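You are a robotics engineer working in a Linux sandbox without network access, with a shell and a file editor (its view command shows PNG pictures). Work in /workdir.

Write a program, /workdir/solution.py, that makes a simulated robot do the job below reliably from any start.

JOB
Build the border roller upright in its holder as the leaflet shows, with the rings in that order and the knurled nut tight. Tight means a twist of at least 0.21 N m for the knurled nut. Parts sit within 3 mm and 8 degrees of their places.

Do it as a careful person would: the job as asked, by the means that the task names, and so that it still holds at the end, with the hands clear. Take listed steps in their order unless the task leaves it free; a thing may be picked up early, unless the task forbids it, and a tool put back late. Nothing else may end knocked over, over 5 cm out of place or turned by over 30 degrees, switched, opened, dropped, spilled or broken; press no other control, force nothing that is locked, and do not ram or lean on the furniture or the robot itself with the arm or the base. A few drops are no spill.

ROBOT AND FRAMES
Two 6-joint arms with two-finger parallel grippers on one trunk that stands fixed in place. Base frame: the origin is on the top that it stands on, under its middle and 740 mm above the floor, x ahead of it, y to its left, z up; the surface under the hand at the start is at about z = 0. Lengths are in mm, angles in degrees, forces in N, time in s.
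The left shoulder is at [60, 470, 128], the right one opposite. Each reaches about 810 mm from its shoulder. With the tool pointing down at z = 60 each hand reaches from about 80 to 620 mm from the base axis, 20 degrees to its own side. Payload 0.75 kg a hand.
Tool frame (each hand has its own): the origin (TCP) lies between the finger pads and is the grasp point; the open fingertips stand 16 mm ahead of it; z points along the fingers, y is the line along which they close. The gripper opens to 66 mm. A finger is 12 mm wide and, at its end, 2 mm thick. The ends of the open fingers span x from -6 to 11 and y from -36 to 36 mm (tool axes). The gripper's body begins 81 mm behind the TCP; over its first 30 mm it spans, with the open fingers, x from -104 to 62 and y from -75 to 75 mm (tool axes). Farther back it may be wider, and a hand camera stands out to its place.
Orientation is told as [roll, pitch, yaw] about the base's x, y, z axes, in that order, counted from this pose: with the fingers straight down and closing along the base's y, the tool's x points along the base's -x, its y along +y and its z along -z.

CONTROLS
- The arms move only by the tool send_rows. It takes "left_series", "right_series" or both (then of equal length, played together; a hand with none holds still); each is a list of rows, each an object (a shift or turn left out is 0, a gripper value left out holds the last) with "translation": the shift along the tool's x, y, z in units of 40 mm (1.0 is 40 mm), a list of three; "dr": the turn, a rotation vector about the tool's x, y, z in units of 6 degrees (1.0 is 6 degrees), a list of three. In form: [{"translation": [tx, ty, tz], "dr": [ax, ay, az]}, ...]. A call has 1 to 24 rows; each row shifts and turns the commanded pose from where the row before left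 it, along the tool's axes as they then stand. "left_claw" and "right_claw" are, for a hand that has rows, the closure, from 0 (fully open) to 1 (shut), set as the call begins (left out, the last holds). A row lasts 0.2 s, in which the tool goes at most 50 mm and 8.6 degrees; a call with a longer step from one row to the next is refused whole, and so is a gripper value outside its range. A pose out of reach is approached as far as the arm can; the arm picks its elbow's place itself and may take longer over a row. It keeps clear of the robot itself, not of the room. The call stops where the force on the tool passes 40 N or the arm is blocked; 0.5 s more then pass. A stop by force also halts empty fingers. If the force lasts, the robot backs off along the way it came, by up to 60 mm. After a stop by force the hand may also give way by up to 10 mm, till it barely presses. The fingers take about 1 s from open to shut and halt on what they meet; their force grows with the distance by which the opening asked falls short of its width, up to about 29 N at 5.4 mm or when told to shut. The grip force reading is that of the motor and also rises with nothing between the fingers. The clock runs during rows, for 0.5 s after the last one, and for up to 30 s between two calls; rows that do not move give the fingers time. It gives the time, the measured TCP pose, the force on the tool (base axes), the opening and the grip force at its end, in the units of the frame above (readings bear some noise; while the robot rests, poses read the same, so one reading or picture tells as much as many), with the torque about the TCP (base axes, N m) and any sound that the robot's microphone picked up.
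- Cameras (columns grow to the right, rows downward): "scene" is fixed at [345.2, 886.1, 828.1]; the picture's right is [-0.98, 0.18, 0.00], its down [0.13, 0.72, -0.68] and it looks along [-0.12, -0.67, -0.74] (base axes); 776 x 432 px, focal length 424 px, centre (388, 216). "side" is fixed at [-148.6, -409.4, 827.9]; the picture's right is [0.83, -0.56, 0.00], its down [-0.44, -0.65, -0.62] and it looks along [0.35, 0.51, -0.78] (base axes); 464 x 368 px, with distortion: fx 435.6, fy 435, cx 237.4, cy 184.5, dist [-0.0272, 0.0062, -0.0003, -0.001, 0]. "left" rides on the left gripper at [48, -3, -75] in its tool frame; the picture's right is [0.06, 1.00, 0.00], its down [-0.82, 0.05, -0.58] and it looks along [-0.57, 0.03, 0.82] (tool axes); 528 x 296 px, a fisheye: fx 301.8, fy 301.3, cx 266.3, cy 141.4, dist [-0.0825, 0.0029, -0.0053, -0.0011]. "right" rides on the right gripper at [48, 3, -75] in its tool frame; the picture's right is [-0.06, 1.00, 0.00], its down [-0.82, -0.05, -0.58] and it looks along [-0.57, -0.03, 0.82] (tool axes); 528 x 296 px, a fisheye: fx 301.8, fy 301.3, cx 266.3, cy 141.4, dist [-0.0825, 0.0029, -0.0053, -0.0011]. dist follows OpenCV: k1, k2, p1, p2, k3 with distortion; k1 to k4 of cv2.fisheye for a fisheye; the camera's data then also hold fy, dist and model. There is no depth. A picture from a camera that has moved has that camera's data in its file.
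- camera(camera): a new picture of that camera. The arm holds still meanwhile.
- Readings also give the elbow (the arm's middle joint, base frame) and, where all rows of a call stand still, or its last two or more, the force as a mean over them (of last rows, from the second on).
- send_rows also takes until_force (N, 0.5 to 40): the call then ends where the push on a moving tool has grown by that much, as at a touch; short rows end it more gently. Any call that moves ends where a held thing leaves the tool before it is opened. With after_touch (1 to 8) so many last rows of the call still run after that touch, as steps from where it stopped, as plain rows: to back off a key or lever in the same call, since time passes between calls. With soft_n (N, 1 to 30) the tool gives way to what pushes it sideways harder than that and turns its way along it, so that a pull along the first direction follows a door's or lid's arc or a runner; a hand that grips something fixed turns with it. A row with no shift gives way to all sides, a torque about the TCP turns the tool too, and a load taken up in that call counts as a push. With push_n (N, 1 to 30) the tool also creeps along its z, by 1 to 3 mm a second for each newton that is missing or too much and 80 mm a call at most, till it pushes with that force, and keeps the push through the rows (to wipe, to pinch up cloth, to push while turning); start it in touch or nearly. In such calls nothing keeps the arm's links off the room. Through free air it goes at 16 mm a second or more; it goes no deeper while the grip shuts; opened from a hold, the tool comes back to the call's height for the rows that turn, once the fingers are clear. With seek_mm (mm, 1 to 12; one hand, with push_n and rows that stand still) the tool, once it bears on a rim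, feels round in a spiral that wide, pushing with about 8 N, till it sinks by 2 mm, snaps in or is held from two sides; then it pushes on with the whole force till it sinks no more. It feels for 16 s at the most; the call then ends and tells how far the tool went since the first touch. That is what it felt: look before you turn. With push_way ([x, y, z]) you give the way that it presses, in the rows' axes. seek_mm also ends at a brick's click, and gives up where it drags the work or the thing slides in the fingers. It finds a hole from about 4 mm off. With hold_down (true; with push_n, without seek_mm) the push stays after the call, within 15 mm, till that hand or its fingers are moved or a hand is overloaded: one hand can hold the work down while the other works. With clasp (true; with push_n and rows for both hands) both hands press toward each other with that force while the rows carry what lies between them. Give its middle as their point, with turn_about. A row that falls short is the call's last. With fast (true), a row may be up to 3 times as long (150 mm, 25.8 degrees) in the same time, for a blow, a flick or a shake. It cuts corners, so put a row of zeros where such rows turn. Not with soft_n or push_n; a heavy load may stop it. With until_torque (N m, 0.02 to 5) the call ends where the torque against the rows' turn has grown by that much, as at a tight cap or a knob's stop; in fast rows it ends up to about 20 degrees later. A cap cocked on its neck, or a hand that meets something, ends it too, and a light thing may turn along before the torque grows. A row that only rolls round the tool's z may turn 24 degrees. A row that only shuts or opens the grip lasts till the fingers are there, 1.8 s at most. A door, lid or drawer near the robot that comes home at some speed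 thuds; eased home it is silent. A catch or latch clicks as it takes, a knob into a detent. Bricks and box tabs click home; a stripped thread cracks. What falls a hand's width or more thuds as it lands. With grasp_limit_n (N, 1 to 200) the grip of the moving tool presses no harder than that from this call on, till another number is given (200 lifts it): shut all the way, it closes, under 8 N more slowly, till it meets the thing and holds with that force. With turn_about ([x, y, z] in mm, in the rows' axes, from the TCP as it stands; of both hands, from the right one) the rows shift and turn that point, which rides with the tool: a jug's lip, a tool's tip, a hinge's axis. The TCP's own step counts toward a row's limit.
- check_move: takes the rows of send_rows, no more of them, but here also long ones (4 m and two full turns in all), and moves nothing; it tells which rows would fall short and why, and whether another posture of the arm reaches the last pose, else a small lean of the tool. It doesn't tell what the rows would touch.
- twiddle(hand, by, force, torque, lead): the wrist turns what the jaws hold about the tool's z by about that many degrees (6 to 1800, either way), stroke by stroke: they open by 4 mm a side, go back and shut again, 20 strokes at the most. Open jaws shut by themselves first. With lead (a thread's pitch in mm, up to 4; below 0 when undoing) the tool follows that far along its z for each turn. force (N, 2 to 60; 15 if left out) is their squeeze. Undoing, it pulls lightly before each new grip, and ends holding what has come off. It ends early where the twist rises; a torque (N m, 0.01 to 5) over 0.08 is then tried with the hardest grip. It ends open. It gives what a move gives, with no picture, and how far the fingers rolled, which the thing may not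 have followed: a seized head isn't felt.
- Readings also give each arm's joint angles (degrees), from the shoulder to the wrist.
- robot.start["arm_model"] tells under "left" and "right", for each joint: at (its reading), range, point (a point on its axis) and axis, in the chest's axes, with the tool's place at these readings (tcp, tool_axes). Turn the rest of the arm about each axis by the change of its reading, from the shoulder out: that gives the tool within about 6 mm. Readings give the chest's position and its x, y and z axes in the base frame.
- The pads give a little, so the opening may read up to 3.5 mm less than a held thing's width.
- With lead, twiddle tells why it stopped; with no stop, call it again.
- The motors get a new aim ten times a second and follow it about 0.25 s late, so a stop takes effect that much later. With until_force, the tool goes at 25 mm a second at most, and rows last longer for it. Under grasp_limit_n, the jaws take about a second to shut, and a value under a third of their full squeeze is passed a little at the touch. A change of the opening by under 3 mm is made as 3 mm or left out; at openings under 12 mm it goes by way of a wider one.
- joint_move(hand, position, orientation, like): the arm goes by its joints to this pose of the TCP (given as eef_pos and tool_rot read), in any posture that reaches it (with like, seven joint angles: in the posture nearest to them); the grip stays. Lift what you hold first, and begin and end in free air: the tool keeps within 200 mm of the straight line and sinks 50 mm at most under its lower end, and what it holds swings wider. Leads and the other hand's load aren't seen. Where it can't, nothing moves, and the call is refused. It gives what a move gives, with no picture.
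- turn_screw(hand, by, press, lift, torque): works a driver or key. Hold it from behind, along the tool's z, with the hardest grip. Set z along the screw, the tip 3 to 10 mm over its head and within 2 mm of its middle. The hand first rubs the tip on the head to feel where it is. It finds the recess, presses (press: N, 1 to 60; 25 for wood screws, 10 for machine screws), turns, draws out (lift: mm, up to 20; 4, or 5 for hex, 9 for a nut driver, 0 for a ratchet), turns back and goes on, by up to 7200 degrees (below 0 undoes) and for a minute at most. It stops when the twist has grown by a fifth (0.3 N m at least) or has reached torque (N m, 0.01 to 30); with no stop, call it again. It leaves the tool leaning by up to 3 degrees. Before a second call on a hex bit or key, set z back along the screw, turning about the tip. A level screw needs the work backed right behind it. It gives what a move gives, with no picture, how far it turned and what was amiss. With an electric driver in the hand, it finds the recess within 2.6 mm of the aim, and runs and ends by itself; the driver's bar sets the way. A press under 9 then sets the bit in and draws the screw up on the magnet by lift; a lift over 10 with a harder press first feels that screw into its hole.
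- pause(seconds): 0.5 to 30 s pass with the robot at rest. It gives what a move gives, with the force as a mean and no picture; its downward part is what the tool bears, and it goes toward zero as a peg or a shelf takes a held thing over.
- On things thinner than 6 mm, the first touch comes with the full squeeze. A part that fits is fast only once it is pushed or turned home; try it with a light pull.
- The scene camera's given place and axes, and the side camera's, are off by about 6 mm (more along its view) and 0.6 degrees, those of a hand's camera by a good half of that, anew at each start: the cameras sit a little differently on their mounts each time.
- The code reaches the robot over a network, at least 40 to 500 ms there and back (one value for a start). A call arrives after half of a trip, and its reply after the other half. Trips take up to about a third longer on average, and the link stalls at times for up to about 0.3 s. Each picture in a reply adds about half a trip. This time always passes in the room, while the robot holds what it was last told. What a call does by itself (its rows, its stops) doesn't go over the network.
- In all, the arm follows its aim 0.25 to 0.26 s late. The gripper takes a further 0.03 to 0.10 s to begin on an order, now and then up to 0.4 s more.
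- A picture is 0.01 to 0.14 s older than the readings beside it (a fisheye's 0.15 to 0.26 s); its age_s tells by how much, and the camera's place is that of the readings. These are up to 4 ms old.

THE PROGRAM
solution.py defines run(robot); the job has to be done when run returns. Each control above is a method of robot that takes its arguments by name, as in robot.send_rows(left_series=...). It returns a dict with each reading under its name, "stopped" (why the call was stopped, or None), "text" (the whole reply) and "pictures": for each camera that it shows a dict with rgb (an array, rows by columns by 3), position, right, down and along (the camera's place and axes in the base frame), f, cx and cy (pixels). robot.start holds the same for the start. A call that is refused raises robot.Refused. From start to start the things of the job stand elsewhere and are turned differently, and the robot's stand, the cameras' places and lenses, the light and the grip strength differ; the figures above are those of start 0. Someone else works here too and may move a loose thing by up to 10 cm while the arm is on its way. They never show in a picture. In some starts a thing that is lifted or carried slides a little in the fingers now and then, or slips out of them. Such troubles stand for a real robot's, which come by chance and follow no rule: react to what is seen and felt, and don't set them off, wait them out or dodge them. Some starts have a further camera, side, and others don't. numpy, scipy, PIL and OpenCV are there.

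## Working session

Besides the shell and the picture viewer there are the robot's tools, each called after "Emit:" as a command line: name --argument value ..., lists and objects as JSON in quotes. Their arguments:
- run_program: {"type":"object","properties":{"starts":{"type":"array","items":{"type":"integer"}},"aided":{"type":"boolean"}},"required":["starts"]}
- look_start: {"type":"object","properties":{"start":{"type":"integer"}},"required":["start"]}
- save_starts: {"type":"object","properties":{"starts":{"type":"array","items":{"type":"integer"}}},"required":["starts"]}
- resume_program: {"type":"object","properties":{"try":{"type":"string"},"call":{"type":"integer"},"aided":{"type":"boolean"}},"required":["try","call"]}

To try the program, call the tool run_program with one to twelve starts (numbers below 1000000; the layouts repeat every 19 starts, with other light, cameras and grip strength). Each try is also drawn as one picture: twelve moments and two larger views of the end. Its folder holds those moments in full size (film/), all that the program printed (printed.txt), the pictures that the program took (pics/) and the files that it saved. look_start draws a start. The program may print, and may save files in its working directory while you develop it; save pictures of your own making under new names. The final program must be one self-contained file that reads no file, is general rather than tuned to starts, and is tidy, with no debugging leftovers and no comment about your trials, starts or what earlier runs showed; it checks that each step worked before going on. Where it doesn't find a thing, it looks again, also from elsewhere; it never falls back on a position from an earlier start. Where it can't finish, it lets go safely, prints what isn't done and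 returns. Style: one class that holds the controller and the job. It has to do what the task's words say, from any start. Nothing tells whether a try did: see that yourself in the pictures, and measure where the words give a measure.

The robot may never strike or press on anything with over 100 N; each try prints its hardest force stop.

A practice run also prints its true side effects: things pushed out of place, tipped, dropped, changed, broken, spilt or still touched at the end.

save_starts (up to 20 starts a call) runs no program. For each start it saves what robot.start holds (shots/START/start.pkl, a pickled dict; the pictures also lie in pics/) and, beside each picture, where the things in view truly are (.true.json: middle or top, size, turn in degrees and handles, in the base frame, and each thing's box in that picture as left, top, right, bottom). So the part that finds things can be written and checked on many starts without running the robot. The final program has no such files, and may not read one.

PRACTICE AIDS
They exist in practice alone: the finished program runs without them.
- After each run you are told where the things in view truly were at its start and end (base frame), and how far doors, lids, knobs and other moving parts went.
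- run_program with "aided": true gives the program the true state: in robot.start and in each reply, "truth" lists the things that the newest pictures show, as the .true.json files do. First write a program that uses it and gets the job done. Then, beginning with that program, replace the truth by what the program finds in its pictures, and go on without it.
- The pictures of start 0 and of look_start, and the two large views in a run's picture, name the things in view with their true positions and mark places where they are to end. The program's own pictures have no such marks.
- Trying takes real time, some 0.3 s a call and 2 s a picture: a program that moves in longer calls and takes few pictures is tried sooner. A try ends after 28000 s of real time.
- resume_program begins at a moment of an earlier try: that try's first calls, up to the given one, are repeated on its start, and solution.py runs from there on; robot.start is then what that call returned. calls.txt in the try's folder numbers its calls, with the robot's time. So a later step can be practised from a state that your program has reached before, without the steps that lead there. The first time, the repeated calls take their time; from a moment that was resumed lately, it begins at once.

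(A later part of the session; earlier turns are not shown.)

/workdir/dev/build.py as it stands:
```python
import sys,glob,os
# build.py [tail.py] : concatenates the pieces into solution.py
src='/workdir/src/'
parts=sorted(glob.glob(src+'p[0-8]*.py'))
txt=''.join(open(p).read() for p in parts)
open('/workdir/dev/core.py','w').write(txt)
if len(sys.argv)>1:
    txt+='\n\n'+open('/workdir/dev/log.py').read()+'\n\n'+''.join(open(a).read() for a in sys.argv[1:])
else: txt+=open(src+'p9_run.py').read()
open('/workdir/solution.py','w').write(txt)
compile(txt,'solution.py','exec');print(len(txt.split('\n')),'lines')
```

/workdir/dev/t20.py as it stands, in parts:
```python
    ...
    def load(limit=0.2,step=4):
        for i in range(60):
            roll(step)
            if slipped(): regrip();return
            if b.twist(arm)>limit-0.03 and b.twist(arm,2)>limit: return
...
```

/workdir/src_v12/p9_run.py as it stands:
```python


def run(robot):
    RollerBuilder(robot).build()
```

```bash
cd /workdir; for d in runs/05[2-4]_*; do echo == $d; cat $d/printed.txt; cat $d/notes.txt | cut -c1-200; done
```

```text
== runs/052_start105
right opening 65.5 [333.8, 2.9, 171.2] grip 0.0 nut (38.0, 160.0, 87.0)
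-130 14 open 30.5 z -2.3 Fz 5 1:28 1:23 0:2 (38.0, 159.0, 87.0)
-70 18 open 40.9 z -4.8 Fz 11 -2:30 -2:24 -2:38 (40.0, 160.0, 89.0)
-10 16 open 30.5 z -1.4 Fz 17 1:24 1:51 1:38 1:37 1:38 1:54 1:46 0:27 0:38 -2:14 (40.0, 160.0, 89.0)
-110 12 open 31.1 z -1.3 Fz 18 -2:15 0:24 1:34 0:14 (38.0, 160.0, 88.0)
-40 20 open 30.8 z -2.5 Fz 16 0:26 1:44 1:63 (37.0, 159.0, 86.0)
[9|0] twist 3 0.29 j6 -127 z 168.9 30.50
[12|0] twist 3 0.23 j6 -121 z 168.9 30.00
[15|0] twist 3 0.02 j6 -115 z 168.9 28.80
[25|0] twist 3 0.30 j6 -67 z 166.4 40.60
[28|0] twist 3 0.24 j6 -61 z 166.5 40.30
[31|0] twist 3 0.39 j6 -57 z 166.4 40.00
[41|0] twist 3 0.24 j6 -6 z 168.8 30.50
[44|0] twist 3 0.51 j6 -3 z 168.9 30.50
[47|0] twist 3 0.39 j6 3 z 168.9 30.80
[50|0] twist 3 0.38 j6 8 z 169.0 30.50
[53|0] twist 3 0.38 j6 13 z 169.2 30.50
[56|0] twist 3 0.54 j6 17 z 169.1 30.80
[59|0] twist 3 0.47 j6 23 z 169.3 30.80
[62|0] twist 3 0.28 j6 28 z 169.6 30.50
[65|0] twist 3 0.39 j6 33 z 169.8 30.20
[68|0] twist 3 0.14 j6 39 z 169.8 28.00
[78|0] twist 3 0.16 j6 -106 z 169.3 30.80
[81|0] twist 3 0.24 j6 -101 z 169.4 30.80
[84|0] twist 3 0.34 j6 -97 z 169.4 30.80
[87|0] twist 3 0.14 j6 -91 z 169.9 29.70
[97|0] twist 3 0.26 j6 -36 z 168.7 30.50
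[100|0] twist 3 0.45 j6 -32 z 168.9 30.50
[103|0] twist 3 0.64 j6 -29 z 168.7 30.80
== runs/053_start107
right opening 66.0 [336.8, -103.7, 172.7] grip 0.2 nut (-178.0, 160.0, 87.0)
-130 14 open 30.0 z -5.3 Fz 11 -1:12 -1:22 (-177.0, 160.0, 88.0)
-70 18 open 30.8 z -4.9 Fz 17 -1:39 -1:52 -1:45 -1:37 -1:53 -2:41 (-176.0, 160.0, 89.0)
-10 16 open 30.5 z -4.4 Fz 7 0:24 1:34 1:48 1:50 0:32 0:41 -1:10 (-177.0, 160.0, 88.0)
-110 12 open 30.8 z -4.3 Fz 9 -1:34 -1:18 -1:30 -2:18 (-176.0, 160.0, 89.0)
-40 20 open 31.0 z -5.3 Fz 14 0:39 0:35 0:30 0:35 1:51 1:43 1:33 1:37 1:52 1:54 1:29 (-179.0, 159.0, 86.0)
[9|0] twist 3 0.12 j6 -125 z 167.5 29.50
[12|0] twist 3 0.23 j6 -121 z 167.4 29.20
[22|0] twist 3 0.39 j6 -67 z 167.5 30.80
[25|0] twist 3 0.53 j6 -63 z 167.6 30.80
[28|0] twist 3 0.45 j6 -57 z 167.7 30.80
[31|0] twist 3 0.37 j6 -52 z 167.6 30.50
[34|0] twist 3 0.53 j6 -48 z 167.7 30.50
[37|0] twist 3 0.41 j6 -42 z 167.8 30.00
[47|0] twist 3 0.25 j6 -6 z 167.7 30.50
[50|0] twist 3 0.35 j6 -2 z 167.7 30.50
[53|0] twist 3 0.49 j6 2 z 167.5 30.50
[56|0] twist 3 0.51 j6 7 z 167.7 30.80
[59|0] twist 3 0.33 j6 13 z 167.8 30.20
[62|0] twist 3 0.41 j6 18 z 168.1 30.00
[65|0] twist 3 0.10 j6 25 z 168.3 28.80
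[75|0] twist 3 0.35 j6 -107 z 168.3 30.50
[78|0] twist 3 0.18 j6 -101 z 168.2 30.20
[81|0] twist 3 0.30 j6 -97 z 168.5 30.20
[84|0] twist 3 0.19 j6 -91 z 168.4 29.50
[94|0] twist 3 0.40 j6 -37 z 167.2 31.00
[97|0] twist 3 0.35 j6 -32 z 167.1 31.00
[100|0] twist 3 0.31 j6 -27 z 166.9 30.80
[103|0] twist 3 0.36 j6 -22 z 166.8 30.50
[106|0] twist 3 0.52 j6 -18 z 166.8 30.50
[109|0] twist 3 0.43 j6 -12 z 166.8 30.80
[112|0] twist 3 0.33 j6 -7 z 167.3 30.50
[115|0] twist 3 0.37 j6 -2 z 167.4 30.50
[118|0] twist 3 0.53 j6 2 z 167.4 30.50
[121|0] twist 3 0.55 j6 7 z 167.5 30.80
[124|0] twist 3 0.29 j6 14 z 167.4 30.20
== runs/054_start102
left opening 66.0 [282.1, 44.6, 173.9] grip 0.1 nut (-127.0, 159.0, -93.0)
-130 14 open 30.6 z -4.4 Fz 9 0:32 0:16 0:13 (-127.0, 159.0, -93.0)
-70 18 open 30.9 z -4.9 Fz 16 0:34 0:44 0:59 (-127.0, 160.0, -93.0)
-10 16 open 30.6 z -4.4 Fz 10 1:58 (-128.0, 159.0, -94.0)
-110 12 open 30.6 z -4.2 Fz 11 0:22 0:32 0:11 -1:23 (-126.0, 160.0, -93.0)
-40 20 open 30.6 z -5.1 Fz 17 0:40 1:73 (-128.0, 159.0, -94.0)
[9|0] twist 3 0.33 j6 127 z 169.5 30.60
[12|0] twist 3 0.17 j6 120 z 169.5 29.90
[15|0] twist 3 0.13 j6 115 z 169.5 29.60
[25|0] twist 3 0.34 j6 67 z 169.1 30.90
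[28|0] twist 3 0.44 j6 63 z 169.3 30.60
[31|0] twist 3 0.60 j6 59 z 169.0 30.60
[41|0] twist 3 0.58 j6 9 z 169.5 30.60
[51|0] twist 3 0.23 j6 106 z 169.7 30.60
[54|0] twist 3 0.33 j6 102 z 169.7 30.60
[57|0] twist 3 0.12 j6 95 z 169.6 29.90
[60|0] twist 3 0.23 j6 92 z 169.7 29.20
[70|0] twist 3 0.41 j6 38 z 168.9 30.60
[73|0] twist 3 0.73 j6 34 z 168.8 30.60
```

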